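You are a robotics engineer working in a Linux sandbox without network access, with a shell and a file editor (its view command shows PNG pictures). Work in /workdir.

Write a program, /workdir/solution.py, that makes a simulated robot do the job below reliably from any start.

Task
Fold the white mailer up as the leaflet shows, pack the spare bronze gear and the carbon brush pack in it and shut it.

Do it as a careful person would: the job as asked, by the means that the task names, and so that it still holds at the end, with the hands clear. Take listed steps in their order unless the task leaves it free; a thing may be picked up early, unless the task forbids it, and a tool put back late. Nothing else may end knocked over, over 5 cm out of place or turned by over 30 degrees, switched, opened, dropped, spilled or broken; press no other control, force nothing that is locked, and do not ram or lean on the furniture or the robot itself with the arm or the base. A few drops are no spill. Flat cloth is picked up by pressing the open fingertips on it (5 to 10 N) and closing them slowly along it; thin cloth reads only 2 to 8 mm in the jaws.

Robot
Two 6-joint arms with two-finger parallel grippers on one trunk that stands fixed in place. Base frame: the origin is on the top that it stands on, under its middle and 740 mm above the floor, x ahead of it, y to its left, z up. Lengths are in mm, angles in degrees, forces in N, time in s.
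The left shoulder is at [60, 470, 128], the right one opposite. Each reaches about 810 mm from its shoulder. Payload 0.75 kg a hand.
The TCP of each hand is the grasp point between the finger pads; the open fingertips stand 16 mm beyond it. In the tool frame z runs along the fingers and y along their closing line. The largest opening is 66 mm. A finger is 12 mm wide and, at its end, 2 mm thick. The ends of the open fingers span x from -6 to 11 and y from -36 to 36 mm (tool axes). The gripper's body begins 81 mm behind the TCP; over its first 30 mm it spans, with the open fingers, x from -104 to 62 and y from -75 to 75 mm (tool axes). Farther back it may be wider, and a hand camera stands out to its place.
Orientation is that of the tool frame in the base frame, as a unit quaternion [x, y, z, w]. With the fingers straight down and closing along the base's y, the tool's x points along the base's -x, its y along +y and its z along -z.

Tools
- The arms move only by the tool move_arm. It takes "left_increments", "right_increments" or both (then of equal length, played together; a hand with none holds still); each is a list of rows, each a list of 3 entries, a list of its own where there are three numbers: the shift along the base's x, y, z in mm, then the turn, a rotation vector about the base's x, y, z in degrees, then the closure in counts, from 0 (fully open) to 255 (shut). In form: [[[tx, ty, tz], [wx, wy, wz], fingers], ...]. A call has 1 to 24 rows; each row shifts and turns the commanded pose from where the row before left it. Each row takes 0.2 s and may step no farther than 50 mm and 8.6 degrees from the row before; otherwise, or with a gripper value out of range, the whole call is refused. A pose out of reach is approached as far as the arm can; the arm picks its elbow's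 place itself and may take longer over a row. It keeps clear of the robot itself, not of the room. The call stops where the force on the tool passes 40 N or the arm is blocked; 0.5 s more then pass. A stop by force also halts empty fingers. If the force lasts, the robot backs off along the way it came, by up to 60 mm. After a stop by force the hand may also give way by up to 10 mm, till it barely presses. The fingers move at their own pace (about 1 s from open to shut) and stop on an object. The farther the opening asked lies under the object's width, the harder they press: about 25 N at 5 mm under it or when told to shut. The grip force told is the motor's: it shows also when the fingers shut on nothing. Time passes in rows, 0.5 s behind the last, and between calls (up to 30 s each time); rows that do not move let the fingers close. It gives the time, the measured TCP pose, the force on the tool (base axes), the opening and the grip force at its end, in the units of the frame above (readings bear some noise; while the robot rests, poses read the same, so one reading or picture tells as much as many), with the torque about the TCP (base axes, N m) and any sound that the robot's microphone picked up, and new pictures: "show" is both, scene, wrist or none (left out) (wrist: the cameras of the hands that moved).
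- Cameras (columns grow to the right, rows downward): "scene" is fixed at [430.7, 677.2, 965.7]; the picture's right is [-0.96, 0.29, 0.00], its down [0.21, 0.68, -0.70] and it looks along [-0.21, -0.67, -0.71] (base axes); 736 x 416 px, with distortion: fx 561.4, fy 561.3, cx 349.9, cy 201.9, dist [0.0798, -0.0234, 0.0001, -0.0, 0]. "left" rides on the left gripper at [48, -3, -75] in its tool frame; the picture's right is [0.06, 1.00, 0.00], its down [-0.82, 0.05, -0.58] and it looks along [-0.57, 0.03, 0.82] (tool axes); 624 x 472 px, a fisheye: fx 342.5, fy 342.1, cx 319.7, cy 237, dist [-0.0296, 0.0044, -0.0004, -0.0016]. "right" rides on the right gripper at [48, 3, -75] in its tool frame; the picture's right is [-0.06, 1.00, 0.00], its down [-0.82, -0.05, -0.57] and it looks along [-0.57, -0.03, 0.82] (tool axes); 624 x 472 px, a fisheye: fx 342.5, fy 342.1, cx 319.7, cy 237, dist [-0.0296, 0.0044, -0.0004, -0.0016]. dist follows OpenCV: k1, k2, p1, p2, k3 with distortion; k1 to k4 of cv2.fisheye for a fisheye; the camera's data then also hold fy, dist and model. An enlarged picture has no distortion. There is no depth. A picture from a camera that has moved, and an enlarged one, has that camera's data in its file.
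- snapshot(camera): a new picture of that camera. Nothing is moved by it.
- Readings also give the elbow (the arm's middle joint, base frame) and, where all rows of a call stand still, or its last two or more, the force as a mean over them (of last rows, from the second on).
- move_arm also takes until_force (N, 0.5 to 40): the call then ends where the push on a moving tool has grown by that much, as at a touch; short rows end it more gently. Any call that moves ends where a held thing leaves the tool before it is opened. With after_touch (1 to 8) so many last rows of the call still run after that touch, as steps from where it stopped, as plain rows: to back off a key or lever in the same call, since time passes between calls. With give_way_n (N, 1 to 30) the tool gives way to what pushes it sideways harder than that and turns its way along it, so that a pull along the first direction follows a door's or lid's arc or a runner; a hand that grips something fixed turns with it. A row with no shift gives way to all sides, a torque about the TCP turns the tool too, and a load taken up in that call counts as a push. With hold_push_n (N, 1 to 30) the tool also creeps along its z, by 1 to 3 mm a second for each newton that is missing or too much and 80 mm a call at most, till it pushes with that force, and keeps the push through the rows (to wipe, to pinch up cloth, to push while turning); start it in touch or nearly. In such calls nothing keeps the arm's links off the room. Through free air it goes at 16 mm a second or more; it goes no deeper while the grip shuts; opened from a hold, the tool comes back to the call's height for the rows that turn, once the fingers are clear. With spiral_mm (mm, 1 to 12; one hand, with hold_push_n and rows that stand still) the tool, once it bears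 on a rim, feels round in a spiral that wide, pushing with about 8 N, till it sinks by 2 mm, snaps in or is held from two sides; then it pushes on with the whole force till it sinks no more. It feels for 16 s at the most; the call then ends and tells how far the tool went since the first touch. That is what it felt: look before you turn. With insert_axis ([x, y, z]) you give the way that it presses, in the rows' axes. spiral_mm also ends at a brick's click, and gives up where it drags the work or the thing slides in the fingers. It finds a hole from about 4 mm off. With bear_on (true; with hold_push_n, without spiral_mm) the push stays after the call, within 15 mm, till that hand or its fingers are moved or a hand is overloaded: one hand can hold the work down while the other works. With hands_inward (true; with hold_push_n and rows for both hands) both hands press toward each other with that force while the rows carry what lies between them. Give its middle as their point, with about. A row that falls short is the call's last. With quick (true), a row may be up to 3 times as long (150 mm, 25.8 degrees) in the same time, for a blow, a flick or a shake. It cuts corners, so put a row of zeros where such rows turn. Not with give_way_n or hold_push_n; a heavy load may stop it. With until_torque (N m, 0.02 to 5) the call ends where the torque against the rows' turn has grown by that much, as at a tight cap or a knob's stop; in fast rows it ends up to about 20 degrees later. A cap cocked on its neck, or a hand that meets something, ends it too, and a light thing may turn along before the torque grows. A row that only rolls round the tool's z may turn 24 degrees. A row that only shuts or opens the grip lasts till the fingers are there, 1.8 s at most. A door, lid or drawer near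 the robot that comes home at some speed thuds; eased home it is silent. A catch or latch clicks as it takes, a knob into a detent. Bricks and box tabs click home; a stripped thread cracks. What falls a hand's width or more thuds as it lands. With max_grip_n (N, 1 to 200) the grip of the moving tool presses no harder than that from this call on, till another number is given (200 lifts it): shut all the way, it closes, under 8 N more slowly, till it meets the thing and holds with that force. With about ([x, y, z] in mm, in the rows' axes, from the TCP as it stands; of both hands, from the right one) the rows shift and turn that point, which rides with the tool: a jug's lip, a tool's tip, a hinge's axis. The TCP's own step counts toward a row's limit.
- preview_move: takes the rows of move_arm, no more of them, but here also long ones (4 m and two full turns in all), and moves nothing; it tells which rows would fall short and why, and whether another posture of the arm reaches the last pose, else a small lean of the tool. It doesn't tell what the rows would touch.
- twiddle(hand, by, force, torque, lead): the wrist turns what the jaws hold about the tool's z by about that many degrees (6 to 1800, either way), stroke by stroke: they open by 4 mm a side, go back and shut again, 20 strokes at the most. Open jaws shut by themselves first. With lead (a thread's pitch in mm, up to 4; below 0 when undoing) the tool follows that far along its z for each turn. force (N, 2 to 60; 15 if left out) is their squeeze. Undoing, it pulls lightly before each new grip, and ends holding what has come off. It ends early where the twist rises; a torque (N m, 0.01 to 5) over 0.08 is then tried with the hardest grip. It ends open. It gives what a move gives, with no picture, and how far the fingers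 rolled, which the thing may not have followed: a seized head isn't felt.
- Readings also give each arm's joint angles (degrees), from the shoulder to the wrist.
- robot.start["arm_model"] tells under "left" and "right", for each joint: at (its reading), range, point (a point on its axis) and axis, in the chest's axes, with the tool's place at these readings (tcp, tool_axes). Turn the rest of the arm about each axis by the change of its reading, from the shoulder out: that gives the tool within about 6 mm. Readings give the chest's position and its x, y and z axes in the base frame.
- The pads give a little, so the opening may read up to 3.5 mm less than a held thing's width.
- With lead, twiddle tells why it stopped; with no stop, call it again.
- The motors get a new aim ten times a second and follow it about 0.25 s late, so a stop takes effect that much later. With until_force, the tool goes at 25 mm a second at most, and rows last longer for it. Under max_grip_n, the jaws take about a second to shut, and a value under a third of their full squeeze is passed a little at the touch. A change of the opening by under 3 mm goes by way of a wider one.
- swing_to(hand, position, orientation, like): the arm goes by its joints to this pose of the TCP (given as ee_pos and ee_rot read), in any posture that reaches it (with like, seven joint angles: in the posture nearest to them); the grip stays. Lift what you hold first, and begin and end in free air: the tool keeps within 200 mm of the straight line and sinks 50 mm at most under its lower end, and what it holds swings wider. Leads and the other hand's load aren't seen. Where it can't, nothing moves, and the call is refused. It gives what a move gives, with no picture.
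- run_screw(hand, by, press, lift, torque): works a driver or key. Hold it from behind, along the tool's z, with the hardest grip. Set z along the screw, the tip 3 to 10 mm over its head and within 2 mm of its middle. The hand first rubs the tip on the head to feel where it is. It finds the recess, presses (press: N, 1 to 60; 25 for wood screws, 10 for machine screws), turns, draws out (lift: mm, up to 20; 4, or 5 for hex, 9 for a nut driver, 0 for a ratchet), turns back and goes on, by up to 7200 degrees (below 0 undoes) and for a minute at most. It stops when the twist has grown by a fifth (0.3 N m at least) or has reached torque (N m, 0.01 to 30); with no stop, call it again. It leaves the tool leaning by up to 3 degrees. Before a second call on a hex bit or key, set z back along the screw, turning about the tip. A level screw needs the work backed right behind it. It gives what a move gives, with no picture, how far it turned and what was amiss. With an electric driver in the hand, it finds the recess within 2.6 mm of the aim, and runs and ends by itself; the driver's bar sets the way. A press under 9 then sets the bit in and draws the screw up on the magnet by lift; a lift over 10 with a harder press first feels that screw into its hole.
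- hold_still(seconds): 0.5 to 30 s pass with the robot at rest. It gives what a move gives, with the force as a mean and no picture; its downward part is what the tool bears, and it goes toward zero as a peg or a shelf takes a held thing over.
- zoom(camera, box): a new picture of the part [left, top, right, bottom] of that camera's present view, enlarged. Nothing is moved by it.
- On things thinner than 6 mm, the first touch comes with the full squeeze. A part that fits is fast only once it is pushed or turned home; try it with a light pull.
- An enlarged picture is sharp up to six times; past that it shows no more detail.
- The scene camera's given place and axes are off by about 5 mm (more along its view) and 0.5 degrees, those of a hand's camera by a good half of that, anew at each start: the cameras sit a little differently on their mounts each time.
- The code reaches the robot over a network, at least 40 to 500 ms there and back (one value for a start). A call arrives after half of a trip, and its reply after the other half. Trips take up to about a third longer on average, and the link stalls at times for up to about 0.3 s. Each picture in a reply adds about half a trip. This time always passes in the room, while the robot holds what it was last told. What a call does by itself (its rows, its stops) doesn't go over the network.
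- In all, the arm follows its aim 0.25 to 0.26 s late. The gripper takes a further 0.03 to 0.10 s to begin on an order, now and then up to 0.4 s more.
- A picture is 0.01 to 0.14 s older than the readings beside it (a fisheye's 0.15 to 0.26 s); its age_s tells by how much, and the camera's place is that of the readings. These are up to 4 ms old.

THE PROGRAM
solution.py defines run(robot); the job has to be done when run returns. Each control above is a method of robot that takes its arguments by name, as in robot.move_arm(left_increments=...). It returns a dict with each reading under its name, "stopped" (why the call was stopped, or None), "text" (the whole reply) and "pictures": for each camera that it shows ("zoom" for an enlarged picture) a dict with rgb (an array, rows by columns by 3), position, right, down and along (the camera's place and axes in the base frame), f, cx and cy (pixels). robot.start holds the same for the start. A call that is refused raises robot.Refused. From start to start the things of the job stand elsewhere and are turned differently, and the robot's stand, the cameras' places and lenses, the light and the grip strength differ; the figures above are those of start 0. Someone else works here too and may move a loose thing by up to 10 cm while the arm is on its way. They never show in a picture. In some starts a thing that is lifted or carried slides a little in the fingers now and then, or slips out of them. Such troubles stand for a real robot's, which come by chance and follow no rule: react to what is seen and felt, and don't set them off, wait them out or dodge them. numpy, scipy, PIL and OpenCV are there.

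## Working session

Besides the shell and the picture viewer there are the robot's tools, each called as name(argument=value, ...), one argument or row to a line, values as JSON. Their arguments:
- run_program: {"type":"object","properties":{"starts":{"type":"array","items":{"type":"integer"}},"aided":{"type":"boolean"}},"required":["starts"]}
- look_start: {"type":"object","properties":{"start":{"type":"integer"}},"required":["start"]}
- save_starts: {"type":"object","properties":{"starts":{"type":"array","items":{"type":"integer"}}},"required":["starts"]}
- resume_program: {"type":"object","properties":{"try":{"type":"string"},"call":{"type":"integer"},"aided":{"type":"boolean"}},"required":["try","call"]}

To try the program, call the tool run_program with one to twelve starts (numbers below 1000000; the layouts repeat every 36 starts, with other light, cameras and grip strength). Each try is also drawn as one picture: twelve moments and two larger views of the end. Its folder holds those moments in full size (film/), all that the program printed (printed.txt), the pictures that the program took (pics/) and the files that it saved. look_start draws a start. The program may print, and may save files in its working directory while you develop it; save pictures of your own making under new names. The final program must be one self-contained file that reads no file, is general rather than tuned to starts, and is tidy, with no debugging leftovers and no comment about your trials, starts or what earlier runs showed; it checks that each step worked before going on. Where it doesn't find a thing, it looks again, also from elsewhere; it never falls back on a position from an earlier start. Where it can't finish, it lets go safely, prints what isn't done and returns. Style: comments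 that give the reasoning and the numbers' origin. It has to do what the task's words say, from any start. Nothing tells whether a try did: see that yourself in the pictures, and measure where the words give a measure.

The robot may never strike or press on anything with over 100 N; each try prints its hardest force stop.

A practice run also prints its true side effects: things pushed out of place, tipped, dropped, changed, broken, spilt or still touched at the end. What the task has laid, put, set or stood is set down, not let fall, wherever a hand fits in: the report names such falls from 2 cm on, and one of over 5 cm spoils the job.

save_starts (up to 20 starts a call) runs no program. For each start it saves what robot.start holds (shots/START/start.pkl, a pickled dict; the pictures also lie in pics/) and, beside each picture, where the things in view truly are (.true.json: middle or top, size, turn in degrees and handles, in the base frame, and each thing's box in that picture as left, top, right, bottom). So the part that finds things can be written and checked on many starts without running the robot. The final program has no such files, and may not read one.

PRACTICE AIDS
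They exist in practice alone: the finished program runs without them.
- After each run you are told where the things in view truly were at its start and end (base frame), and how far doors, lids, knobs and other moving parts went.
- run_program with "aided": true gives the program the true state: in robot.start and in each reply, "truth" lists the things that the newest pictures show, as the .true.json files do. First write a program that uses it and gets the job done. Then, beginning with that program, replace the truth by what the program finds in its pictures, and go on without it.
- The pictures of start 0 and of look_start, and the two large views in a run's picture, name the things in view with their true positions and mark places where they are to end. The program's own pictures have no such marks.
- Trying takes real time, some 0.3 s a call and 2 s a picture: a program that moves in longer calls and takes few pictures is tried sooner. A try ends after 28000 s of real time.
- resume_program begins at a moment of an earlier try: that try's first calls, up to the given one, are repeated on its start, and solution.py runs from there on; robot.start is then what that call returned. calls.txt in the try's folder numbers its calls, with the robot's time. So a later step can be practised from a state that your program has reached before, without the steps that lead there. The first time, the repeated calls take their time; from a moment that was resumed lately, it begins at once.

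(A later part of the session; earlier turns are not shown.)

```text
truly, at the start (base frame, mm): white mailer middle [177.0, 54.0, 2.0], turned 61.0 degrees; spare bronze gear middle [-7.0, -264.0, 8.0], turned -106.0 degrees; white mailer inside top [174.0, 56.0, 3.0], turned 61.0 degrees; carbon brush pack middle [280.0, -250.0, 9.0], turned -118.0 degrees; white mailer right front ear middle [293.0, 105.0, 2.0], turned to -0.0 degrees (shut 90.0, open 0.0); white mailer front wall middle [245.0, 16.0, 2.0], turned to 0.0 degrees (shut 90.0, open 0.0); white mailer right outer wall middle [232.0, 152.0, 2.0], turned to -0.0 degrees (shut 90.0, open 0.0); white mailer left front ear middle [195.0, -72.0, 2.0], turned to -0.0 degrees (shut 90.0, open 0.0); white mailer right wall top middle [248.0, 181.0, 2.0], turned to -0.0 degrees (shut 90.0, open 0.0); white mailer right inner wall middle [263.0, 208.0, 2.0], turned to -0.0 degrees (shut 90.0, open 0.0); white mailer left outer wall middle [123.0, -44.0, 2.0], turned to -0.0 degrees (shut 90.0, open 0.0); white mailer right back ear middle [160.0, 180.0, 2.0], turned to 0.0 degrees (shut 90.0, open 0.0); white mailer back wall middle [109.0, 92.0, 2.0], turned to -0.0 degrees (shut 90.0, open 0.0); white mailer left wall top middle [107.0, -72.0, 2.0], turned to -0.0 degrees (shut 90.0, open 0.0); white mailer left inner wall middle [92.0, -100.0, 2.0], turned to -0.0 degrees (shut 90.0, open 0.0); white mailer left back ear middle [61.0, 3.0, 2.0], turned to 0.0 degrees (shut 90.0, open 0.0)
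truly, at the end (base frame, mm): white mailer middle [222.0, 6.0, 2.0], turned 90.0 degrees; spare bronze gear middle [225.0, 32.0, 11.0], turned 164.0 degrees; white mailer right wall top middle [223.0, 86.0, 59.0], turned to 95.0 degrees (shut 90.0, open 0.0); white mailer left wall top middle [222.0, -74.0, 59.0], turned to 94.7 degrees (shut 90.0, open 0.0); white mailer right front ear middle [253.0, 86.0, 31.0], turned to 89.4 degrees (shut 90.0, open 0.0); white mailer left front ear middle [252.0, -74.0, 31.0], turned to 89.4 degrees (shut 90.0, open 0.0); white mailer right outer wall middle [223.0, 89.0, 31.0], turned to 89.5 degrees (shut 90.0, open 0.0); white mailer left outer wall middle [222.0, -78.0, 31.0], turned to 89.5 degrees (shut 90.0, open 0.0); white mailer right inner wall middle [223.0, 82.0, 31.0], turned to 84.3 degrees (shut 90.0, open 0.0); white mailer right lid wing middle [221.0, 74.0, 37.0], turned to 101.4 degrees (shut 90.0, open 0.0); white mailer left inner wall middle [222.0, -71.0, 31.0], turned to 84.9 degrees (shut 90.0, open 0.0); white mailer left lid wing middle [221.0, -61.0, 37.0], turned to 103.2 degrees (shut 90.0, open 0.0); white mailer lid middle [222.0, 6.0, 57.0], turned to 91.5 degrees (shut 90.0, open 0.0); white mailer front wall middle [274.0, 6.0, 30.0], turned to 85.1 degrees (shut 90.0, open 0.0); white mailer tuck flap middle [269.0, 6.0, 29.0], turned to 87.9 degrees (shut 90.0, open 0.0); white mailer back wall middle [174.0, 6.0, 31.0], turned to 91.3 degrees (shut 90.0, open 0.0)
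truly, parts that move: white mailer right front ear turns from 90 (shut) to 0 (open) degrees: -0 at the start, -21.6 to 172 on the way, 89.4 at the end; white mailer front wall turns from 90 (shut) to 0 (open) degrees: 0 at the start, -0.1 to 145.2 on the way, 85.1 at the end; white mailer right outer wall turns from 90 (shut) to 0 (open) degrees: -0 at the start, -0.6 to 90.4 on the way, 89.5 at the end; white mailer left front ear turns from 90 (shut) to 0 (open) degrees: -0 at the start, -21.3 to 172 on the way, 89.4 at the end; white mailer right wall top turns from 90 (shut) to 0 (open) degrees: -0 at the start, -0.6 to 106.9 on the way, 95 at the end; white mailer right inner wall turns from 90 (shut) to 0 (open) degrees: -0 at the start, -29.3 to 109.3 on the way, 84.3 at the end; white mailer left outer wall turns from 90 (shut) to 0 (open) degrees: -0 at the start, -0.1 to 90.4 on the way, 89.5 at the end; white mailer right back ear turns from 90 (shut) to 0 (open) degrees: 0 at the start, -13.8 to 165.3 on the way, 89.4 at the end
making room: stopped in row 11 (right hand): the held thing left the tool; the commanded pose is now the measured one
The mailer is folded, packed and shut.

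start 356: the program ran to its end; ended at 722 s after 348 calls; force stops 4, the hardest at 41 N; side effects: none; picture: runs/091_start356/film.png
truly, at the start (base frame, mm): white mailer middle [247.0, 25.0, 2.0], turned 93.0 degrees; spare bronze gear middle [277.0, -340.0, 8.0], turned -72.0 degrees; white mailer inside top [243.0, 25.0, 3.0], turned 93.0 degrees; carbon brush pack middle [60.0, -215.0, 9.0], turned 138.0 degrees; white mailer front wall middle [325.0, 29.0, 2.0], turned to 0.0 degrees (shut 90.0, open 0.0); white mailer left front ear middle [329.0, -72.0, 2.0], turned to -0.0 degrees (shut 90.0, open 0.0); white mailer left outer wall middle [253.0, -87.0, 2.0], turned to -0.0 degrees (shut 90.0, open 0.0); white mailer back wall middle [169.0, 22.0, 2.0], turned to -0.0 degrees (shut 90.0, open 0.0); white mailer right front ear middle [319.0, 130.0, 2.0], turned to -0.0 degrees (shut 90.0, open 0.0); white mailer left wall top middle [254.0, -119.0, 2.0], turned to -0.0 degrees (shut 90.0, open 0.0); white mailer right outer wall middle [242.0, 138.0, 2.0], turned to -0.0 degrees (shut 90.0, open 0.0); white mailer left back ear middle [176.0, -79.0, 2.0], turned to 0.0 degrees (shut 90.0, open 0.0); white mailer left inner wall middle [256.0, -151.0, 2.0], turned to -0.0 degrees (shut 90.0, open 0.0); white mailer right back ear middle [166.0, 123.0, 2.0], turned to 0.0 degrees (shut 90.0, open 0.0); white mailer right wall top middle [240.0, 170.0, 2.0], turned to -0.0 degrees (shut 90.0, open 0.0); white mailer lid middle [93.0, 18.0, 2.0], turned to -0.0 degrees (shut 90.0, open 0.0)
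truly, at the end (base frame, mm): white mailer middle [231.0, 8.0, 2.0], turned 90.0 degrees; spare bronze gear middle [277.0, -340.0, 8.0], turned -72.0 degrees; white mailer inside top [227.0, 8.0, 3.0], turned 90.0 degrees; carbon brush pack middle [164.0, -319.0, 9.0], turned 51.0 degrees; white mailer left inner wall middle [231.0, -97.0, 77.0], turned to 3.1 degrees (shut 90.0, open 0.0); white mailer left wall top middle [231.0, -111.0, 49.0], turned to 64.5 degrees (shut 90.0, open 0.0); white mailer left lid wing middle [145.0, -85.0, 100.0], turned to -2.1 degrees (shut 90.0, open 0.0); white mailer right lid wing middle [146.0, 101.0, 101.0], turned to 0.2 degrees (shut 90.0, open 0.0); white mailer right inner wall middle [231.0, 184.0, 3.0], turned to 0.0 degrees (shut 90.0, open 0.0); white mailer left outer wall middle [231.0, -94.0, 24.0], turned to 49.6 degrees (shut 90.0, open 0.0); white mailer left front ear middle [266.0, -72.0, 33.0], turned to 89.2 degrees (shut 90.0, open 0.0); white mailer right wall top middle [231.0, 153.0, 2.0], turned to 0.6 degrees (shut 90.0, open 0.0); white mailer right front ear middle [266.0, 88.0, 33.0], turned to 88.9 degrees (shut 90.0, open 0.0); white mailer left back ear middle [193.0, -73.0, 35.0], turned to 88.3 degrees (shut 90.0, open 0.0); white mailer right back ear middle [191.0, 97.0, 34.0], turned to 63.3 degrees (shut 90.0, open 0.0); white mailer right outer wall middle [231.0, 120.0, 2.0], turned to 0.8 degrees (shut 90.0, open 0.0)
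truly, parts that move: white mailer front wall turns from 90 (shut) to 0 (open) degrees: 0 at the start, 0 to 145.1 on the way, 76.6 at the end; white mailer left front ear turns from 90 (shut) to 0 (open) degrees: -0 at the start, -21.2 to 172 on the way, 89.2 at the end; white mailer left outer wall turns from 90 (shut) to 0 (open) degrees: -0 at the start, -0.1 to 90.4 on the way, 49.6 at the end; white mailer back wall turns from 90 (shut) to 0 (open) degrees: -0 at the start, -0 to 145.1 on the way, 70.1 at the end; white mailer right front ear turns from 90 (shut) to 0 (open) degrees: -0 at the start, -21.2 to 172 on the way, 88.9 at the end; white mailer left wall top turns from 90 (shut) to 0 (open) degrees: -0 at the start, -0.2 to 126.1 on the way, 64.5 at the end; white mailer right outer wall turns from 90 (shut) to 0 (open) degrees: -0 at the start, -0.3 to 4.1 on the way, 0.8 at the end; white mailer left back ear turns from 90 (shut) to 0 (open) degrees: 0 at the start, -14.5 to 170.9 on the way, 88.3 at the end
the right side wall: stopped in row 2 (right hand): the force on the tool passed its limit at 40 N (the readings are from after the stop); the commanded pose is now the measured one
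the right side wall: stopped in row 2 (right hand): the force on the tool passed its limit at 40 N (the readings are from after the stop); the commanded pose is now the measured one
the right side wall: stopped in row 2 (right hand): the force on the tool passed its limit at 40 N (the readings are from after the stop); the commanded pose is now the measured one
the right side wall: stopped in row 2 (right hand): the force on the tool passed its limit at 41 N (the readings are from after the stop); the commanded pose is now the measured one
the right side wall: a finger has slipped off its ear
Stopped: the right side wall has not worked. Not done: roll the side walls over; pack the gear and the brush pack; shut the lid

start 358: the program ran to its end; ended at 679 s after 381 calls; force stops 0; side effects: none; picture: runs/091_start358/film.png
truly, at the start (base frame, mm): white mailer middle [280.0, 72.0, 2.0], turned 121.0 degrees; spare bronze gear middle [133.0, -177.0, 8.0], turned -122.0 degrees; white mailer inside top [277.0, 70.0, 3.0], turned 121.0 degrees; carbon brush pack middle [249.0, -224.0, 9.0], turned -2.0 degrees; white mailer front wall middle [347.0, 112.0, 2.0], turned to 0.0 degrees (shut 90.0, open 0.0); white mailer left front ear middle [398.0, 25.0, 2.0], turned to -0.0 degrees (shut 90.0, open 0.0); white mailer left outer wall middle [338.0, -24.0, 2.0], turned to -0.0 degrees (shut 90.0, open 0.0); white mailer left wall top middle [355.0, -52.0, 2.0], turned to -0.0 degrees (shut 90.0, open 0.0); white mailer back wall middle [213.0, 32.0, 2.0], turned to -0.0 degrees (shut 90.0, open 0.0); white mailer left back ear middle [267.0, -54.0, 2.0], turned to 0.0 degrees (shut 90.0, open 0.0); white mailer left inner wall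 middle [371.0, -79.0, 2.0], turned to -0.0 degrees (shut 90.0, open 0.0); white mailer right front ear middle [294.0, 198.0, 2.0], turned to -0.0 degrees (shut 90.0, open 0.0); white mailer right outer wall middle [222.0, 169.0, 2.0], turned to -0.0 degrees (shut 90.0, open 0.0); white mailer right back ear middle [163.0, 119.0, 2.0], turned to 0.0 degrees (shut 90.0, open 0.0); white mailer right wall top middle [206.0, 196.0, 2.0], turned to -0.0 degrees (shut 90.0, open 0.0); white mailer left lid wing middle [196.0, -87.0, 2.0], turned to 0.0 degrees (shut 90.0, open 0.0)
truly, at the end (base frame, mm): white mailer middle [221.0, 7.0, 2.0], turned 90.0 degrees; spare bronze gear middle [226.0, 32.0, 11.0], turned 168.0 degrees; carbon brush pack middle [226.0, -22.0, 11.0], turned 0.0 degrees; white mailer right wall top middle [221.0, 88.0, 59.0], turned to 95.0 degrees (shut 90.0, open 0.0); white mailer left wall top middle [221.0, -73.0, 59.0], turned to 94.8 degrees (shut 90.0, open 0.0); white mailer right front ear middle [251.0, 87.0, 31.0], turned to 89.4 degrees (shut 90.0, open 0.0); white mailer left front ear middle [251.0, -73.0, 31.0], turned to 89.4 degrees (shut 90.0, open 0.0); white mailer right outer wall middle [221.0, 91.0, 31.0], turned to 89.5 degrees (shut 90.0, open 0.0); white mailer right lid wing middle [220.0, 78.0, 36.0], turned to 93.1 degrees (shut 90.0, open 0.0); white mailer left outer wall middle [221.0, -76.0, 31.0], turned to 89.6 degrees (shut 90.0, open 0.0); white mailer right inner wall middle [221.0, 84.0, 31.0], turned to 84.3 degrees (shut 90.0, open 0.0); white mailer left inner wall middle [221.0, -69.0, 31.0], turned to 85.2 degrees (shut 90.0, open 0.0); white mailer left lid wing middle [219.0, -60.0, 37.0], turned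 to 102.9 degrees (shut 90.0, open 0.0); white mailer lid middle [221.0, 7.0, 57.0], turned to 91.5 degrees (shut 90.0, open 0.0); white mailer front wall middle [272.0, 7.0, 30.0], turned to 85.0 degrees (shut 90.0, open 0.0); white mailer tuck flap middle [267.0, 7.0, 29.0], turned to 87.9 degrees (shut 90.0, open 0.0)
truly, parts that move: white mailer front wall turns from 90 (shut) to 0 (open) degrees: 0 at the start, 0 to 145.3 on the way, 85 at the end; white mailer left front ear turns from 90 (shut) to 0 (open) degrees: -0 at the start, -21.4 to 172 on the way, 89.4 at the end; white mailer left outer wall turns from 90 (shut) to 0 (open) degrees: -0 at the start, -0.1 to 90.5 on the way, 89.6 at the end; white mailer left wall top turns from 90 (shut) to 0 (open) degrees: -0 at the start, -0.1 to 119.5 on the way, 94.8 at the end; white mailer back wall turns from 90 (shut) to 0 (open) degrees: -0 at the start, -0 to 144.9 on the way, 91.3 at the end; white mailer left back ear turns from 90 (shut) to 0 (open) degrees: 0 at the start, -14.6 to 169.8 on the way, 89.4 at the end; white mailer left inner wall turns from 90 (shut) to 0 (open) degrees: -0 at the start, -42 to 108.6 on the way, 85.2 at the end; white mailer right front ear turns from 90 (shut) to 0 (open) degrees: -0 at the start, -21.4 to 172 on the way, 89.4 at the end
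The mailer is folded, packed and shut.

start 359: the program ran to its end; ended at 700 s after 368 calls; force stops 0; side effects: none; picture: runs/091_start359/film.png
truly, at the start (base frame, mm): white mailer middle [144.0, 60.0, 2.0], turned 122.0 degrees; spare bronze gear middle [58.0, -269.0, 8.0], turned -99.0 degrees; white mailer inside top [141.0, 58.0, 3.0], turned 122.0 degrees; carbon brush pack middle [139.0, -362.0, 9.0], turned -165.0 degrees; white mailer left inner wall middle [237.0, -90.0, 2.0], turned to -0.0 degrees (shut 90.0, open 0.0); white mailer left wall top middle [220.0, -63.0, 2.0], turned to -0.0 degrees (shut 90.0, open 0.0); white mailer left back ear middle [132.0, -67.0, 2.0], turned to 0.0 degrees (shut 90.0, open 0.0); white mailer left lid wing middle [62.0, -101.0, 2.0], turned to 0.0 degrees (shut 90.0, open 0.0); white mailer left outer wall middle [203.0, -36.0, 2.0], turned to -0.0 degrees (shut 90.0, open 0.0); white mailer right front ear middle [156.0, 186.0, 2.0], turned to -0.0 degrees (shut 90.0, open 0.0)
truly, at the end (base frame, mm): white mailer middle [223.0, 11.0, 2.0], turned 89.0 degrees; white mailer right wall top middle [224.0, 91.0, 59.0], turned to 95.0 degrees (shut 90.0, open 0.0); white mailer left wall top middle [222.0, -69.0, 59.0], turned to 95.0 degrees (shut 90.0, open 0.0); white mailer right front ear middle [255.0, 91.0, 31.0], turned to 89.4 degrees (shut 90.0, open 0.0); white mailer left front ear middle [252.0, -70.0, 31.0], turned to 89.4 degrees (shut 90.0, open 0.0); white mailer right outer wall middle [225.0, 95.0, 31.0], turned to 89.5 degrees (shut 90.0, open 0.0); white mailer right lid wing middle [223.0, 82.0, 36.0], turned to 93.7 degrees (shut 90.0, open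 0.0); white mailer left outer wall middle [222.0, -72.0, 31.0], turned to 89.6 degrees (shut 90.0, open 0.0); white mailer right inner wall middle [224.0, 87.0, 31.0], turned to 84.2 degrees (shut 90.0, open 0.0); white mailer left inner wall middle [222.0, -66.0, 31.0], turned to 85.4 degrees (shut 90.0, open 0.0); white mailer left lid wing middle [221.0, -56.0, 37.0], turned to 102.9 degrees (shut 90.0, open 0.0); white mailer lid middle [223.0, 11.0, 57.0], turned to 91.5 degrees (shut 90.0, open 0.0); white mailer front wall middle [275.0, 10.0, 30.0], turned to 85.0 degrees (shut 90.0, open 0.0); white mailer tuck flap middle [270.0, 10.0, 29.0], turned to 87.9 degrees (shut 90.0, open 0.0); white mailer back wall middle [175.0, 12.0, 31.0], turned to 91.3 degrees (shut 90.0, open 0.0)
truly, parts that move: white mailer left inner wall turns from 90 (shut) to 0 (open) degrees: -0 at the start, -40.1 to 97.5 on the way, 85.4 at the end; white mailer left wall top turns from 90 (shut) to 0 (open) degrees: -0 at the start, -0.2 to 122.6 on the way, 95 at the end; white mailer left back ear turns from 90 (shut) to 0 (open) degrees: 0 at the start, -15.2 to 166.4 on the way, 89.4 at the end; white mailer left lid wing turns from 90 (shut) to 0 (open) degrees: 0 at the start, -41.1 to 172 on the way, 102.9 at the end; white mailer left outer wall turns from 90 (shut) to 0 (open) degrees: -0 at the start, -0.1 to 90.4 on the way, 89.6 at the end; white mailer right front ear turns from 90 (shut) to 0 (open) degrees: -0 at the start, -25.4 to 172 on the way, 89.4 at the end; white mailer front wall turns from 90 (shut) to 0 (open) degrees: 0 at the start, 0 to 147.1 on the way, 85 at the end; white mailer right wall top turns from 90 (shut) to 0 (open) degrees: -0 at the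 start, -0.6 to 110.5 on the way, 95 at the end
The mailer is folded, packed and shut.

start 360: the program ran to its end; ended at 826 s after 383 calls; force stops 0; side effects: none; picture: runs/091_start360/film.png
truly, at the start (base frame, mm): white mailer middle [238.0, -30.0, 2.0], turned 102.0 degrees; spare bronze gear middle [14.0, -265.0, 8.0], turned -96.0 degrees; white mailer inside top [234.0, -31.0, 3.0], turned 102.0 degrees; carbon brush pack middle [133.0, -237.0, 9.0], turned 85.0 degrees; white mailer left inner wall middle [274.0, -203.0, 2.0], turned to -0.0 degrees (shut 90.0, open 0.0); white mailer left wall top middle [268.0, -172.0, 2.0], turned to -0.0 degrees (shut 90.0, open 0.0); white mailer left outer wall middle [261.0, -140.0, 2.0], turned to -0.0 degrees (shut 90.0, open 0.0); white mailer left back ear middle [184.0, -144.0, 2.0], turned to 0.0 degrees (shut 90.0, open 0.0); white mailer left front ear middle [334.0, -114.0, 2.0], turned to -0.0 degrees (shut 90.0, open 0.0); white mailer left lid wing middle [106.0, -152.0, 2.0], turned to 0.0 degrees (shut 90.0, open 0.0)
truly, at the end (base frame, mm): white mailer middle [217.0, 6.0, 1.0], turned 90.0 degrees; white mailer right wall top middle [217.0, 86.0, 59.0], turned to 94.8 degrees (shut 90.0, open 0.0); white mailer left wall top middle [217.0, -74.0, 59.0], turned to 94.8 degrees (shut 90.0, open 0.0); white mailer right front ear middle [247.0, 86.0, 31.0], turned to 89.4 degrees (shut 90.0, open 0.0); white mailer left front ear middle [247.0, -74.0, 31.0], turned to 89.4 degrees (shut 90.0, open 0.0); white mailer right outer wall middle [217.0, 90.0, 31.0], turned to 89.5 degrees (shut 90.0, open 0.0); white mailer left outer wall middle [217.0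, -77.0, 31.0], turned to 89.6 degrees (shut 90.0, open 0.0); white mailer right inner wall middle [217.0, 82.0, 31.0], turned to 84.5 degrees (shut 90.0, open 0.0); white mailer right lid wing middle [216.0, 74.0, 37.0], turned to 101.6 degrees (shut 90.0, open 0.0); white mailer left inner wall middle [217.0, -71.0, 31.0], turned to 85.5 degrees (shut 90.0, open 0.0); white mailer left lid wing middle [216.0, -61.0, 37.0], turned to 103.2 degrees (shut 90.0, open 0.0); white mailer lid middle [217.0, 6.0, 57.0], turned to 91.5 degrees (shut 90.0, open 0.0); white mailer front wall middle [269.0, 6.0, 30.0], turned to 84.9 degrees (shut 90.0, open 0.0); white mailer tuck flap middle [263.0, 6.0, 29.0], turned to 87.9 degrees (shut 90.0, open 0.0); white mailer back wall middle [169.0, 6.0, 31.0], turned to 91.3 degrees (shut 90.0, open 0.0)
truly, parts that move: white mailer left inner wall turns from 90 (shut) to 0 (open) degrees: -0 at the start, -46 to 109.8 on the way, 85.5 at the end; white mailer left wall top turns from 90 (shut) to 0 (open) degrees: -0 at the start, -0.2 to 122.5 on the way, 94.8 at the end; white mailer left outer wall turns from 90 (shut) to 0 (open) degrees: -0 at the start, -0.1 to 90.5 on the way, 89.6 at the end; white mailer left back ear turns from 90 (shut) to 0 (open) degrees: 0 at the start, -18.9 to 168.2 on the way, 89.4 at the end; white mailer left front ear turns from 90 (shut) to 0 (open) degrees: -0 at the start, -25.3 to 172 on the way, 89.4 at the end; white mailer left lid wing turns from 90 (shut) to 0 (open) degrees: 0 at the start, -41.5 to 172 on the way, 103.2 at the end; white mailer right inner wall turns from 90 (shut) to 0 (open) degrees: -0 at the start, -25.7 to 110.4 on the way, 84.5 at the end; white mailer right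 wall top turns from 90 (shut) to 0 (open) degrees: -0 at the start, -0.4 to 108 on the way, 94.8 at the end
The mailer is folded, packed and shut.

start 361: the program ran to its end; ended at 832 s after 433 calls; force stops 0; side effects: none; picture: runs/091_start361/film.png
truly, at the start (base frame, mm): white mailer middle [179.0, 40.0, 2.0], turned 121.0 degrees; spare bronze gear middle [158.0, -294.0, 8.0], turned -13.0 degrees; white mailer inside top [176.0, 38.0, 3.0], turned 121.0 degrees; carbon brush pack middle [75.0, -135.0, 12.0], turned 38.0 degrees; white mailer left front ear middle [297.0, -7.0, 2.0], turned to -0.0 degrees (shut 90.0, open 0.0); white mailer front wall middle [246.0, 81.0, 2.0], turned to -0.0 degrees (shut 90.0, open 0.0); white mailer left outer wall middle [237.0, -56.0, 2.0], turned to 0.0 degrees (shut 90.0, open 0.0); white mailer left wall top middle [254.0, -84.0, 2.0], turned to 0.0 degrees (shut 90.0, open 0.0); white mailer left inner wall middle [270.0, -111.0, 2.0], turned to 0.0 degrees (shut 90.0, open 0.0); white mailer left back ear middle [166.0, -86.0, 2.0], turned to 0.0 degrees (shut 90.0, open 0.0); white mailer right front ear middle [192.0, 167.0, 2.0], turned to -0.0 degrees (shut 90.0, open 0.0); white mailer back wall middle [112.0, 0.0, 2.0], turned to -0.0 degrees (shut 90.0, open 0.0); white mailer right outer wall middle [121.0, 137.0, 2.0], turned to -0.0 degrees (shut 90.0, open 0.0); white mailer right wall top middle [104.0, 164.0, 2.0], turned to -0.0 degrees (shut 90.0, open 0.0); white mailer left lid wing middle [95.0, -119.0, 2.0], turned to -0.0 degrees (shut 90.0, open 0.0); white mailer right back ear middle [61.0, 88.0, 2.0], turned to 0.0 degrees (shut 90.0, open 0.0)
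truly, at the end (base frame, mm): white mailer right wall top middle [237.0, 84.0, 59.0], turned to 95.4 degrees (shut 90.0, open 0.0); white mailer left wall top middle [209.0, -74.0, 59.0], turned to 95.0 degrees (shut 90.0, open 0.0); white mailer right front ear middle [266.0, 79.0, 31.0], turned to 89.4 degrees (shut 90.0, open 0.0); white mailer right outer wall middle [237.0, 87.0, 31.0], turned to 89.5 degrees (shut 90.0, open 0.0); white mailer left front ear middle [238.0, -79.0, 31.0], turned to 89.4 degrees (shut 90.0, open 0.0); white mailer right lid wing middle [234.0, 75.0, 36.0], turned to 93.7 degrees (shut 90.0, open 0.0); white mailer right inner wall middle [236.0, 80.0, 31.0], turned to 83.9 degrees (shut 90.0, open 0.0); white mailer left outer wall middle [208.0, -77.0, 31.0], turned to 89.5 degrees (shut 90.0, open 0.0); white mailer left inner wall middle [209.0, -70.0, 31.0], turned to 84.4 degrees (shut 90.0, open 0.0); white mailer left lid wing middle [210.0, -61.0, 37.0], turned to 103.1 degrees (shut 90.0, open 0.0); white mailer lid middle [222.0, 5.0, 57.0], turned to 91.5 degrees (shut 90.0, open 0.0); white mailer front wall middle [273.0, -4.0, 30.0], turned to 85.1 degrees (shut 90.0, open 0.0); white mailer tuck flap middle [268.0, -3.0, 29.0], turned to 87.9 degrees (shut 90.0, open 0.0); white mailer back wall middle [175.0, 14.0, 31.0], turned to 91.3 degrees (shut 90.0, open 0.0)
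truly, parts that move: white mailer left front ear turns from 90 (shut) to 0 (open) degrees: -0 at the start, -23.7 to 172 on the way, 89.4 at the end; white mailer front wall turns from 90 (shut) to 0 (open) degrees: -0 at the start, -0 to 146.4 on the way, 85.1 at the end; white mailer left outer wall turns from 90 (shut) to 0 (open) degrees: 0 at the start, -0.1 to 90.4 on the way, 89.5 at the end; white mailer left wall top turns from 90 (shut) to 0 (open) degrees: 0 at the start, -0.2 to 118 on the way, 95 at the end; white mailer left inner wall turns from 90 (shut) to 0 (open) degrees: 0 at the start, -38.4 to 109 on the way, 84.4 at the end; white mailer left back ear turns from 90 (shut) to 0 (open) degrees: 0 at the start, -14.2 to 169.5 on the way, 89.4 at the end; white mailer right front ear turns from 90 (shut) to 0 (open) degrees: -0 at the start, -25.5 to 172 on the way, 89.4 at the end; white mailer back wall turns from 90 (shut) to 0 (open) degrees: -0 at the start, -0 to 144.7 on the way, 91.3 at the end
the right side wall: a finger has slipped off its ear
The mailer is folded, packed and shut.

start 363: the program ran to its end; ended at 839 s after 412 calls; force stops 1, the hardest at 46 N; side effects: none; picture: runs/091_start363/film.png
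truly, at the start (base frame, mm): white mailer middle [193.0, 19.0, 2.0], turned 54.0 degrees; spare bronze gear middle [327.0, -221.0, 8.0], turned 83.0 degrees; white mailer inside top [190.0, 21.0, 3.0], turned 54.0 degrees; carbon brush pack middle [214.0, -303.0, 9.0], turned -50.0 degrees; white mailer right front ear middle [315.0, 57.0, 2.0], turned to -0.0 degrees (shut 90.0, open 0.0); white mailer front wall middle [257.0, -26.0, 2.0], turned to 0.0 degrees (shut 90.0, open 0.0); white mailer right outer wall middle [259.0, 111.0, 2.0], turned to -0.0 degrees (shut 90.0, open 0.0); white mailer right wall top middle [278.0, 137.0, 2.0], turned to -0.0 degrees (shut 90.0, open 0.0); white mailer right inner wall middle [296.0, 162.0, 2.0], turned to -0.0 degrees (shut 90.0, open 0.0); white mailer left front ear middle [197.0, -108.0, 2.0], turned to -0.0 degrees (shut 90.0, open 0.0); white mailer right back ear middle [190.0, 146.0, 2.0], turned to 0.0 degrees (shut 90.0, open 0.0); white mailer back wall middle [130.0, 64.0, 2.0], turned to -0.0 degrees (shut 90.0, open 0.0); white mailer left outer wall middle [128.0, -73.0, 2.0], turned to -0.0 degrees (shut 90.0, open 0.0); white mailer left wall top middle [109.0, -99.0, 2.0], turned to -0.0 degrees (shut 90.0, open 0.0); white mailer left back ear middle [72.0, -19.0, 2.0], turned to 0.0 degrees (shut 90.0, open 0.0); white mailer right lid wing middle [122.0, 184.0, 2.0], turned to 0.0 degrees (shut 90.0, open 0.0)
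truly, at the end (base frame, mm): white mailer middle [229.0, 9.0, 2.0], turned 92.0 degrees; spare bronze gear middle [237.0, 36.0, 11.0], turned 49.0 degrees; carbon brush pack middle [231.0, -18.0, 11.0], turned -178.0 degrees; white mailer left wall top middle [232.0, -71.0, 59.0], turned to 94.8 degrees (shut 90.0, open 0.0); white mailer right wall top middle [225.0, 89.0, 59.0], turned to 94.9 degrees (shut 90.0, open 0.0); white mailer left front ear middle [262.0, -69.0, 31.0], turned to 89.4 degrees (shut 90.0, open 0.0); white mailer right front ear middle [255.0, 91.0, 31.0], turned to 89.4 degrees (shut 90.0, open 0.0); white mailer left outer wall middle [232.0, -74.0, 31.0], turned to 89.5 degrees (shut 90.0, open 0.0); white mailer right outer wall middle [225.0, 93.0, 31.0], turned to 89.5 degrees (shut 90.0, open 0.0); white mailer left inner wall middle [232.0, -67.0, 31.0], turned to 84.8 degrees (shut 90.0, open 0.0); white mailer left lid wing middle [230.0, -58.0, 37.0], turned to 103.2 degrees (shut 90.0, open 0.0); white mailer right lid wing middle [224.0, 79.0, 36.0], turned to 94.8 degrees (shut 90.0, open 0.0); white mailer right inner wall middle [225.0, 86.0, 31.0], turned to 84.3 degrees (shut 90.0, open 0.0); white mailer lid middle [229.0, 9.0, 57.0], turned to 91.5 degrees (shut 90.0, open 0.0); white mailer front wall middle [280.0, 12.0, 30.0], turned to 85.0 degrees (shut 90.0, open 0.0); white mailer tuck flap middle [275.0, 11.0, 29.0], turned to 87.9 degrees (shut 90.0, open 0.0)
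truly, parts that move: white mailer right front ear turns from 90 (shut) to 0 (open) degrees: -0 at the start, -20.5 to 172 on the way, 89.4 at the end; white mailer front wall turns from 90 (shut) to 0 (open) degrees: 0 at the start, 0 to 145 on the way, 85 at the end; white mailer right outer wall turns from 90 (shut) to 0 (open) degrees: -0 at the start, -1.3 to 90.3 on the way, 89.5 at the end; white mailer right wall top turns from 90 (shut) to 0 (open) degrees: -0 at the start, -0.6 to 119.9 on the way, 94.9 at the end; white mailer right inner wall turns from 90 (shut) to 0 (open) degrees: -0 at the start, -38 to 109.5 on the way, 84.3 at the end; white mailer left front ear turns from 90 (shut) to 0 (open) degrees: -0 at the start, -20.5 to 172 on the way, 89.4 at the end; white mailer right back ear turns from 90 (shut) to 0 (open) degrees: 0 at the start, -16.8 to 162 on the way, 89.4 at the end; white mailer back wall turns from 90 (shut) to 0 (open) degrees: -0 at the start, -0 to 145.8 on the way, 91.3 at the end
the gear: stopped in row 4 (right hand): the force on the tool passed its limit at 46 N (the readings are from after the stop); the commanded pose is now the measured one
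The mailer is folded, packed and shut.

start 366: the program ran to its end; ended at 724 s after 386 calls; force stops 0; side effects: none; picture: runs/091_start366/film.png
truly, at the start (base frame, mm): white mailer middle [184.0, 131.0, 2.0], turned 114.0 degrees; spare bronze gear middle [139.0, -175.0, 8.0], turned -70.0 degrees; white mailer inside top [180.0, 130.0, 3.0], turned 114.0 degrees; carbon brush pack middle [9.0, -127.0, 9.0], turned -4.0 degrees; white mailer left inner wall middle [256.0, -30.0, 2.0], turned to -0.0 degrees (shut 90.0, open 0.0); white mailer front wall middle [255.0, 163.0, 2.0], turned to 0.0 degrees (shut 90.0, open 0.0); white mailer left wall top middle [243.0, -1.0, 2.0], turned to -0.0 degrees (shut 90.0, open 0.0); white mailer right front ear middle [212.0, 255.0, 2.0], turned to -0.0 degrees (shut 90.0, open 0.0); white mailer left outer wall middle [230.0, 29.0, 2.0], turned to -0.0 degrees (shut 90.0, open 0.0); white mailer left front ear middle [295.0, 70.0, 2.0], turned to -0.0 degrees (shut 90.0, open 0.0); white mailer left back ear middle [155.0, 8.0, 2.0], turned to 0.0 degrees (shut 90.0, open 0.0); white mailer left lid wing middle [81.0, -16.0, 2.0], turned to 0.0 degrees (shut 90.0, open 0.0); white mailer right outer wall middle [138.0, 234.0, 2.0], turned to -0.0 degrees (shut 90.0, open 0.0); white mailer right wall top middle [125.0, 264.0, 2.0], turned to -0.0 degrees (shut 90.0, open 0.0); white mailer right inner wall middle [112.0, 292.0, 2.0], turned to -0.0 degrees (shut 90.0, open 0.0); white mailer back wall middle [112.0, 100.0, 2.0], turned to -0.0 degrees (shut 90.0, open 0.0)
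truly, at the end (base frame, mm): white mailer middle [224.0, 5.0, 2.0], turned 87.0 degrees; white mailer right wall top middle [228.0, 85.0, 59.0], turned to 95.1 degrees (shut 90.0, open 0.0); white mailer left wall top middle [219.0, -75.0, 59.0], turned to 94.9 degrees (shut 90.0, open 0.0); white mailer left front ear middle [249.0, -77.0, 31.0], turned to 89.4 degrees (shut 90.0, open 0.0); white mailer right front ear middle [258.0, 83.0, 31.0], turned to 89.4 degrees (shut 90.0, open 0.0); white mailer right outer wall middle [228.0, 88.0, 31.0], turned to 89.5 degrees (shut 90.0, open 0.0); white mailer left outer wall middle [219.0, -78.0, 31.0], turned to 89.6 degrees (shut 90.0, open 0.0); white mailer right inner wall middle [228.0, 81.0, 31.0], turned to 84.2 degrees (shut 90.0, open 0.0); white mailer right lid wing middle [226.0, 73.0, 37.0], turned to 101.2 degrees (shut 90.0, open 0.0); white mailer left inner wall middle [219.0, -72.0, 31.0], turned to 85.4 degrees (shut 90.0, open 0.0); white mailer left lid wing middle [219.0, -62.0, 37.0], turned to 103.1 degrees (shut 90.0, open 0.0); white mailer lid middle [224.0, 5.0, 57.0], turned to 91.5 degrees (shut 90.0, open 0.0); white mailer front wall middle [275.0, 2.0, 30.0], turned to 85.0 degrees (shut 90.0, open 0.0); white mailer tuck flap middle [270.0, 2.0, 29.0], turned to 87.9 degrees (shut 90.0, open 0.0); white mailer back wall middle [175.0, 8.0, 31.0], turned to 91.3 degrees (shut 90.0, open 0.0)
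truly, parts that move: white mailer left inner wall turns from 90 (shut) to 0 (open) degrees: -0 at the start, -44.1 to 110.1 on the way, 85.4 at the end; white mailer front wall turns from 90 (shut) to 0 (open) degrees: 0 at the start, -0.1 to 146.2 on the way, 85 at the end; white mailer left wall top turns from 90 (shut) to 0 (open) degrees: -0 at the start, -0.1 to 120 on the way, 94.9 at the end; white mailer right front ear turns from 90 (shut) to 0 (open) degrees: -0 at the start, -23.5 to 172 on the way, 89.4 at the end; white mailer left outer wall turns from 90 (shut) to 0 (open) degrees: -0 at the start, -0.1 to 90.5 on the way, 89.6 at the end; white mailer left front ear turns from 90 (shut) to 0 (open) degrees: -0 at the start, -23.5 to 172 on the way, 89.4 at the end; white mailer left back ear turns from 90 (shut) to 0 (open) degrees: 0 at the start, -15.8 to 170.8 on the way, 89.4 at the end; white mailer left lid wing turns from 90 (shut) to 0 (open) degrees: 0 at the start, -42.4 to 172 on the way, 103.1 at the end
The mailer is folded, packed and shut.

start 367: the program ran to its end; ended at 798 s after 413 calls; force stops 0; side effects: none; picture: runs/091_start367/film.png
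truly, at the start (base frame, mm): white mailer middle [178.0, 26.0, 2.0], turned 103.0 degrees; spare bronze gear middle [100.0, -226.0, 8.0], turned 54.0 degrees; white mailer inside top [174.0, 25.0, 3.0], turned 103.0 degrees; carbon brush pack middle [-4.0, -201.0, 9.0], turned -104.0 degrees; white mailer left front ear middle [276.0, -55.0, 2.0], turned to -0.0 degrees (shut 90.0, open 0.0); white mailer front wall middle [254.0, 44.0, 2.0], turned to 0.0 degrees (shut 90.0, open 0.0); white mailer left outer wall middle [204.0, -84.0, 2.0], turned to -0.0 degrees (shut 90.0, open 0.0); white mailer left wall top middle [211.0, -115.0, 2.0], turned to -0.0 degrees (shut 90.0, open 0.0); white mailer left inner wall middle [219.0, -146.0, 2.0], turned to -0.0 degrees (shut 90.0, open 0.0); white mailer right front ear middle [230.0, 142.0, 2.0], turned to -0.0 degrees (shut 90.0, open 0.0); white mailer left back ear middle [127.0, -90.0, 2.0], turned to 0.0 degrees (shut 90.0, open 0.0); white mailer back wall middle [102.0, 8.0, 2.0], turned to -0.0 degrees (shut 90.0, open 0.0); white mailer right outer wall middle [153.0, 136.0, 2.0], turned to -0.0 degrees (shut 90.0, open 0.0); white mailer right wall top middle [145.0, 167.0, 2.0], turned to -0.0 degrees (shut 90.0, open 0.0); white mailer right back ear middle [81.0, 107.0, 2.0], turned to 0.0 degrees (shut 90.0, open 0.0); white mailer right inner wall middle [138.0, 198.0, 2.0], turned to -0.0 degrees (shut 90.0, open 0.0)
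truly, at the end (base frame, mm): white mailer middle [231.0, 15.0, 2.0], turned 91.0 degrees; carbon brush pack middle [235.0, -15.0, 11.0], turned -180.0 degrees; white mailer right wall top middle [229.0, 95.0, 59.0], turned to 95.1 degrees (shut 90.0, open 0.0); white mailer left wall top middle [232.0, -66.0, 59.0], turned to 94.7 degrees (shut 90.0, open 0.0); white mailer right front ear middle [260.0, 95.0, 31.0], turned to 89.4 degrees (shut 90.0, open 0.0); white mailer left front ear middle [262.0, -65.0, 31.0], turned to 89.4 degrees (shut 90.0, open 0.0); white mailer right outer wall middle [229.0, 98.0, 31.0], turned to 89.5 degrees (shut 90.0, open 0.0); white mailer left outer wall middle [232.0, -69.0, 31.0], turned to 89.5 degrees (shut 90.0, open 0.0); white mailer right inner wall middle [229.0, 91.0, 31.0], turned to 84.2 degrees (shut 90.0, open 0.0); white mailer right lid wing middle [228.0, 83.0, 37.0], turned to 101.2 degrees (shut 90.0, open 0.0); white mailer left inner wall middle [232.0, -62.0, 31.0], turned to 84.6 degrees (shut 90.0, open 0.0); white mailer left lid wing middle [231.0, -53.0, 37.0], turned to 103.1 degrees (shut 90.0, open 0.0); white mailer lid middle [231.0, 15.0, 57.0], turned to 91.5 degrees (shut 90.0, open 0.0); white mailer front wall middle [282.0, 16.0, 30.0], turned to 84.9 degrees (shut 90.0, open 0.0); white mailer tuck flap middle [277.0, 15.0, 29.0], turned to 87.9 degrees (shut 90.0, open 0.0); white mailer back wall middle [183.0, 14.0, 31.0], turned to 91.3 degrees (shut 90.0, open 0.0)
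truly, parts that move: white mailer left front ear turns from 90 (shut) to 0 (open) degrees: -0 at the start, -22.2 to 172 on the way, 89.4 at the end; white mailer front wall turns from 90 (shut) to 0 (open) degrees: 0 at the start, 0 to 145.6 on the way, 84.9 at the end; white mailer left outer wall turns from 90 (shut) to 0 (open) degrees: -0 at the start, -0.1 to 90.4 on the way, 89.5 at the end; white mailer left wall top turns from 90 (shut) to 0 (open) degrees: -0 at the start, -0.2 to 119.5 on the way, 94.7 at the end; white mailer left inner wall turns from 90 (shut) to 0 (open) degrees: -0 at the start, -40.6 to 108.1 on the way, 84.6 at the end; white mailer right front ear turns from 90 (shut) to 0 (open) degrees: -0 at the start, -24.1 to 172 on the way, 89.4 at the end; white mailer left back ear turns from 90 (shut) to 0 (open) degrees: 0 at the start, -14.5 to 168.3 on the way, 89.4 at the end; white mailer back wall turns from 90 (shut) to 0 (open) degrees: -0 at the start, -0 to 144.9 on the way, 91.3 at the end
the lid: spoilt on purpose
The mailer is folded, packed and shut.
```

```bash
cd /workdir; cp -r src bak/src_091; grep -H "NOTE" runs/091_start*/log.txt | grep -v "NOTE done" | sed 's/runs.091_start//; s/.log.txt//' | cut -c1-120; for f in runs/091_start*/log.txt; do echo "${f:14:3} "; grep -A2 "doubt lid flap" $f | cut -c1-105; done
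```

```text
338:NOTE brace 84 91 true 84.3 91.1 shift 0.0
338:NOTE brace 86 91 true 86.0 91.5 shift -0.9
338:NOTE brace 88 83 true 88.8 80.1 shift -1.5
338:NOTE ear again front
343:NOTE brace 86 91 true 85.1 90.8 shift 0.0
343:NOTE brace 86 91 true 85.8 91.8 shift -0.6
343:NOTE brace 87 89 true 86.9 89.2 shift -1.2
343:NOTE the lid spoilt on purpose
349:NOTE brace 87 89 true 87.1 88.4 shift 0.0
355:NOTE making room stopped in row 11 (right hand): the held thing left the tool; the commanded pose is now the measure
355:NOTE brace 83 91 true 82.5 91.0 shift 0.0
355:NOTE brace 87 84 true 87.2 83.1 shift -1.0
356:NOTE brace 86 91 true 85.4 89.3 shift 0.0
356:NOTE brace 90 82 true 91.2 77.3 shift -0.7
356:NOTE the right side wall stopped in row 2 (right hand): the force on the tool passed its limit at 40 N (the readings
356:NOTE brace 90 88 true 93.0 78.2 shift 0.0
356:NOTE the right side wall stopped in row 2 (right hand): the force on the tool passed its limit at 40 N (the readings
356:NOTE brace 90 86 true 93.0 78.4 shift 0.0
356:NOTE the right side wall stopped in row 2 (right hand): the force on the tool passed its limit at 40 N (the readings
356:NOTE brace 89 87 true 93.0 76.0 shift 0.0
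356:NOTE the right side wall stopped in row 2 (right hand): the force on the tool passed its limit at 41 N (the readings
356:NOTE the right side wall a finger has slipped off its ear
358:NOTE brace 87 89 true 87.7 87.3 shift 0.0
359:NOTE brace 88 90 true 87.4 88.5 shift 0.0
360:NOTE brace 86 92 true 86.3 90.2 shift 0.0
360:NOTE brace 89 84 true 89.6 82.6 shift -0.8
361:NOTE brace 90 81 true 90.6 78.7 shift 0.0
361:NOTE brace 88 81 true 89.6 78.2 shift 1.2
361:NOTE the right side wall a finger has slipped off its ear
361:NOTE brace 85 89 true 84.7 87.9 shift 0.0
363:NOTE brace 88 84 true 88.0 81.9 shift 0.0
363:NOTE the gear stopped in row 4 (right hand): the force on the tool passed its limit at 46 N (the readings are from a
366:NOTE brace 90 86 true 89.8 84.7 shift 0.0
367:NOTE brace 86 91 true 85.5 89.4 shift 0.0
367:NOTE brace 89 85 true 89.9 83.2 shift -0.6
367:NOTE the lid spoilt on purpose
338 
   doubt lid flap [91, 0, 12, 24, 36, 48, 60, 72, 91] [   0 -143 -106  -64  -86 -132  -89  -16   -4]
#382 match left 131/156 ok (232.8,-7.8) y83.7 sd[1.7 1.4] front=85~0 back=92~1 lid=91~1 flap=88~7 fe+=90~
#382 match right 163/196 ok (234.1,-5.4) y84.0 sd[1.2 1. ] front=85~0 back=91~0 lid=91~1 flap=88~7 fe+=90
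343 
   doubt lid flap [-2, 0, 12, 24, 36, 48, 60, 72, 91] [ -94 -218    0  -42  -46  -62 -156  -94 -132]
#411 match left 143/198 ok (233.2,-2.4) y88.5 sd[1.8 1.5] front=85~0 back=88~0 lid=29~0 flap=68~2 fe+=90~
#411 match right 104/152 ok (233.7,0.9) y88.7 sd[1.1 1.1] front=85~0 back=88~0 lid=29~0 flap=67~1 fe+=90~
--
   doubt lid flap [91, 0, 12, 24, 36, 48, 60, 72, 91] [   0 -189 -208 -143 -112 -116  -78  -28   -4]
#431 match left 159/175 ok (221.0,-0.8) y82.4 sd[1.6 1.3] front=85~0 back=91~1 lid=92~1 flap=88~7 fe+=90~
#431 match right 203/229 ok (220.5,3.7) y82.5 sd[1.1 0.9] front=85~0 back=91~0 lid=92~1 flap=89~3 fe+=90~
349 
   doubt lid flap [91, 0, 12, 24, 36, 48, 60, 72, 91] [ -52 -146 -166 -144 -119 -164  -25    0  -56]
#414 match left 189/219 ok (214.3,6.7) y89.9 sd[1.7 1.3] front=85~0 back=91~0 lid=87~1 flap=75~1 fe+=89~0
#414 match right 188/210 ok (213.2,8.9) y89.9 sd[1.1 1. ] front=85~0 back=91~0 lid=87~1 flap=75~1 fe+=89~
355 
   doubt lid flap [91, 0, 12, 24, 36, 48, 60, 72, 91] [ -36 -200 -144  -98 -111 -120  -11    0  -40]
#434 match left 170/212 ok (216.0,-1.1) y88.9 sd[1.7 1.3] front=85~0 back=92~0 lid=86~1 flap=70~1 fe+=90~
#434 match right 135/196 ok (215.9,-0.4) y89.0 sd[1.1 1. ] front=85~0 back=92~0 lid=86~1 flap=70~1 fe+=90
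356 
358 
   doubt lid flap [91, 0, 12, 24, 36, 48, 60, 72, 91] [ -68 -208 -149 -114 -112 -122  -53    0  -72]
#381 match left 183/220 ok (223.9,1.3) y89.6 sd[1.7 1.4] front=85~0 back=92~0 lid=92~1 flap=68~1 fe+=89~0
#381 match right 195/222 ok (223.8,3.8) y89.6 sd[1.2 1. ] front=85~0 back=92~0 lid=92~1 flap=68~1 fe+=90~
359 
   doubt lid flap [91, 0, 12, 24, 36, 48, 60, 72, 91] [  -2 -160  -92 -102  -71  -43    0  -11   -6]
#368 match left 189/207 ok (218.5,3.4) y88.2 sd[1.7 1.4] front=85~0 back=92~0 lid=86~1 flap=58~1 fe+=89~0
#368 match right 156/211 ok (219.2,6.9) y88.4 sd[1.1 1. ] front=85~0 back=92~0 lid=86~1 flap=58~1 fe+=90~
360 
   doubt lid flap [91, 0, 12, 24, 36, 48, 60, 72, 91] [ -68 -220 -112 -136 -132  -94    0   -4  -72]
#383 match left 191/222 ok (223.9,5.1) y90.1 sd[1.7 1.3] front=85~0 back=92~0 lid=87~1 flap=73~1 fe+=90~0
#383 match right 183/225 ok (223.8,7.6) y90.2 sd[1.1 1. ] front=85~0 back=92~0 lid=87~1 flap=73~1 fe+=90~
361 
   doubt lid flap [91, 0, 12, 24, 36, 48, 60, 72, 91] [  -6 -152 -127  -87 -109 -142 -116    0  -11]
#433 match left 151/215 ok (220.0,-2.3) y80.0 sd[1.7 1.4] front=85~0 back=93~0 lid=88~1 flap=67~1 fe+=89~
#433 match right 187/224 ok (219.1,0.8) y80.0 sd[1.2 1. ] front=85~0 back=93~0 lid=89~1 flap=67~1 fe+=90~
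363 
   doubt lid flap [91, 0, 12, 24, 36, 48, 60, 72, 91] [ -55 -160 -134 -120 -122 -134   -4    0  -59]
#412 match left 170/212 ok (237.0,6.3) y91.4 sd[1.7 1.3] front=86~0 back=91~0 lid=91~1 flap=70~1 fe+=90~0
#412 match right 183/222 ok (235.4,8.0) y91.3 sd[1.1 0.9] front=86~0 back=91~0 lid=92~1 flap=69~1 fe+=90~
366 
   doubt lid flap [91, 0, 12, 24, 36, 48, 60, 72, 91] [ -22 -108  -66  -76  -75  -94  -60    0  -30]
#386 match left 185/225 ok (225.4,2.3) y87.0 sd[1.7 1.4] front=85~0 back=92~0 lid=89~1 flap=71~1 fe+=89~0
#386 match right 174/211 ok (225.7,3.2) y87.0 sd[1.1 0.9] front=85~0 back=92~0 lid=90~1 flap=71~1 fe+=90~
367 
   doubt lid flap [-1, 0, 12, 24, 36, 48, 60, 72, 91] [-153 -217  -11   -8   -6    0 -129 -135 -167]
#393 match left 167/219 ok (230.9,5.3) y90.9 sd[1.7 1.4] front=85~0 back=86~0 lid=32~0 flap=65~2 fe+=90~0
#393 match right 158/194 ok (232.4,7.4) y91.2 sd[1.1 1. ] front=85~0 back=86~0 lid=31~0 flap=64~1 fe+=90~
--
   doubt lid flap [91, 0, 12, 24, 36, 48, 60, 72, 91] [  -2 -192  -96  -68  -72  -58  -27    0   -6]
#413 match left 164/207 ok (227.8,8.7) y90.5 sd[1.7 1.3] front=85~0 back=91~0 lid=91~1 flap=64~1 fe+=90~0
#413 match right 152/207 ok (227.3,10.8) y90.6 sd[1.1 1. ] front=85~0 back=91~0 lid=91~1 flap=64~1 fe+=90
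```

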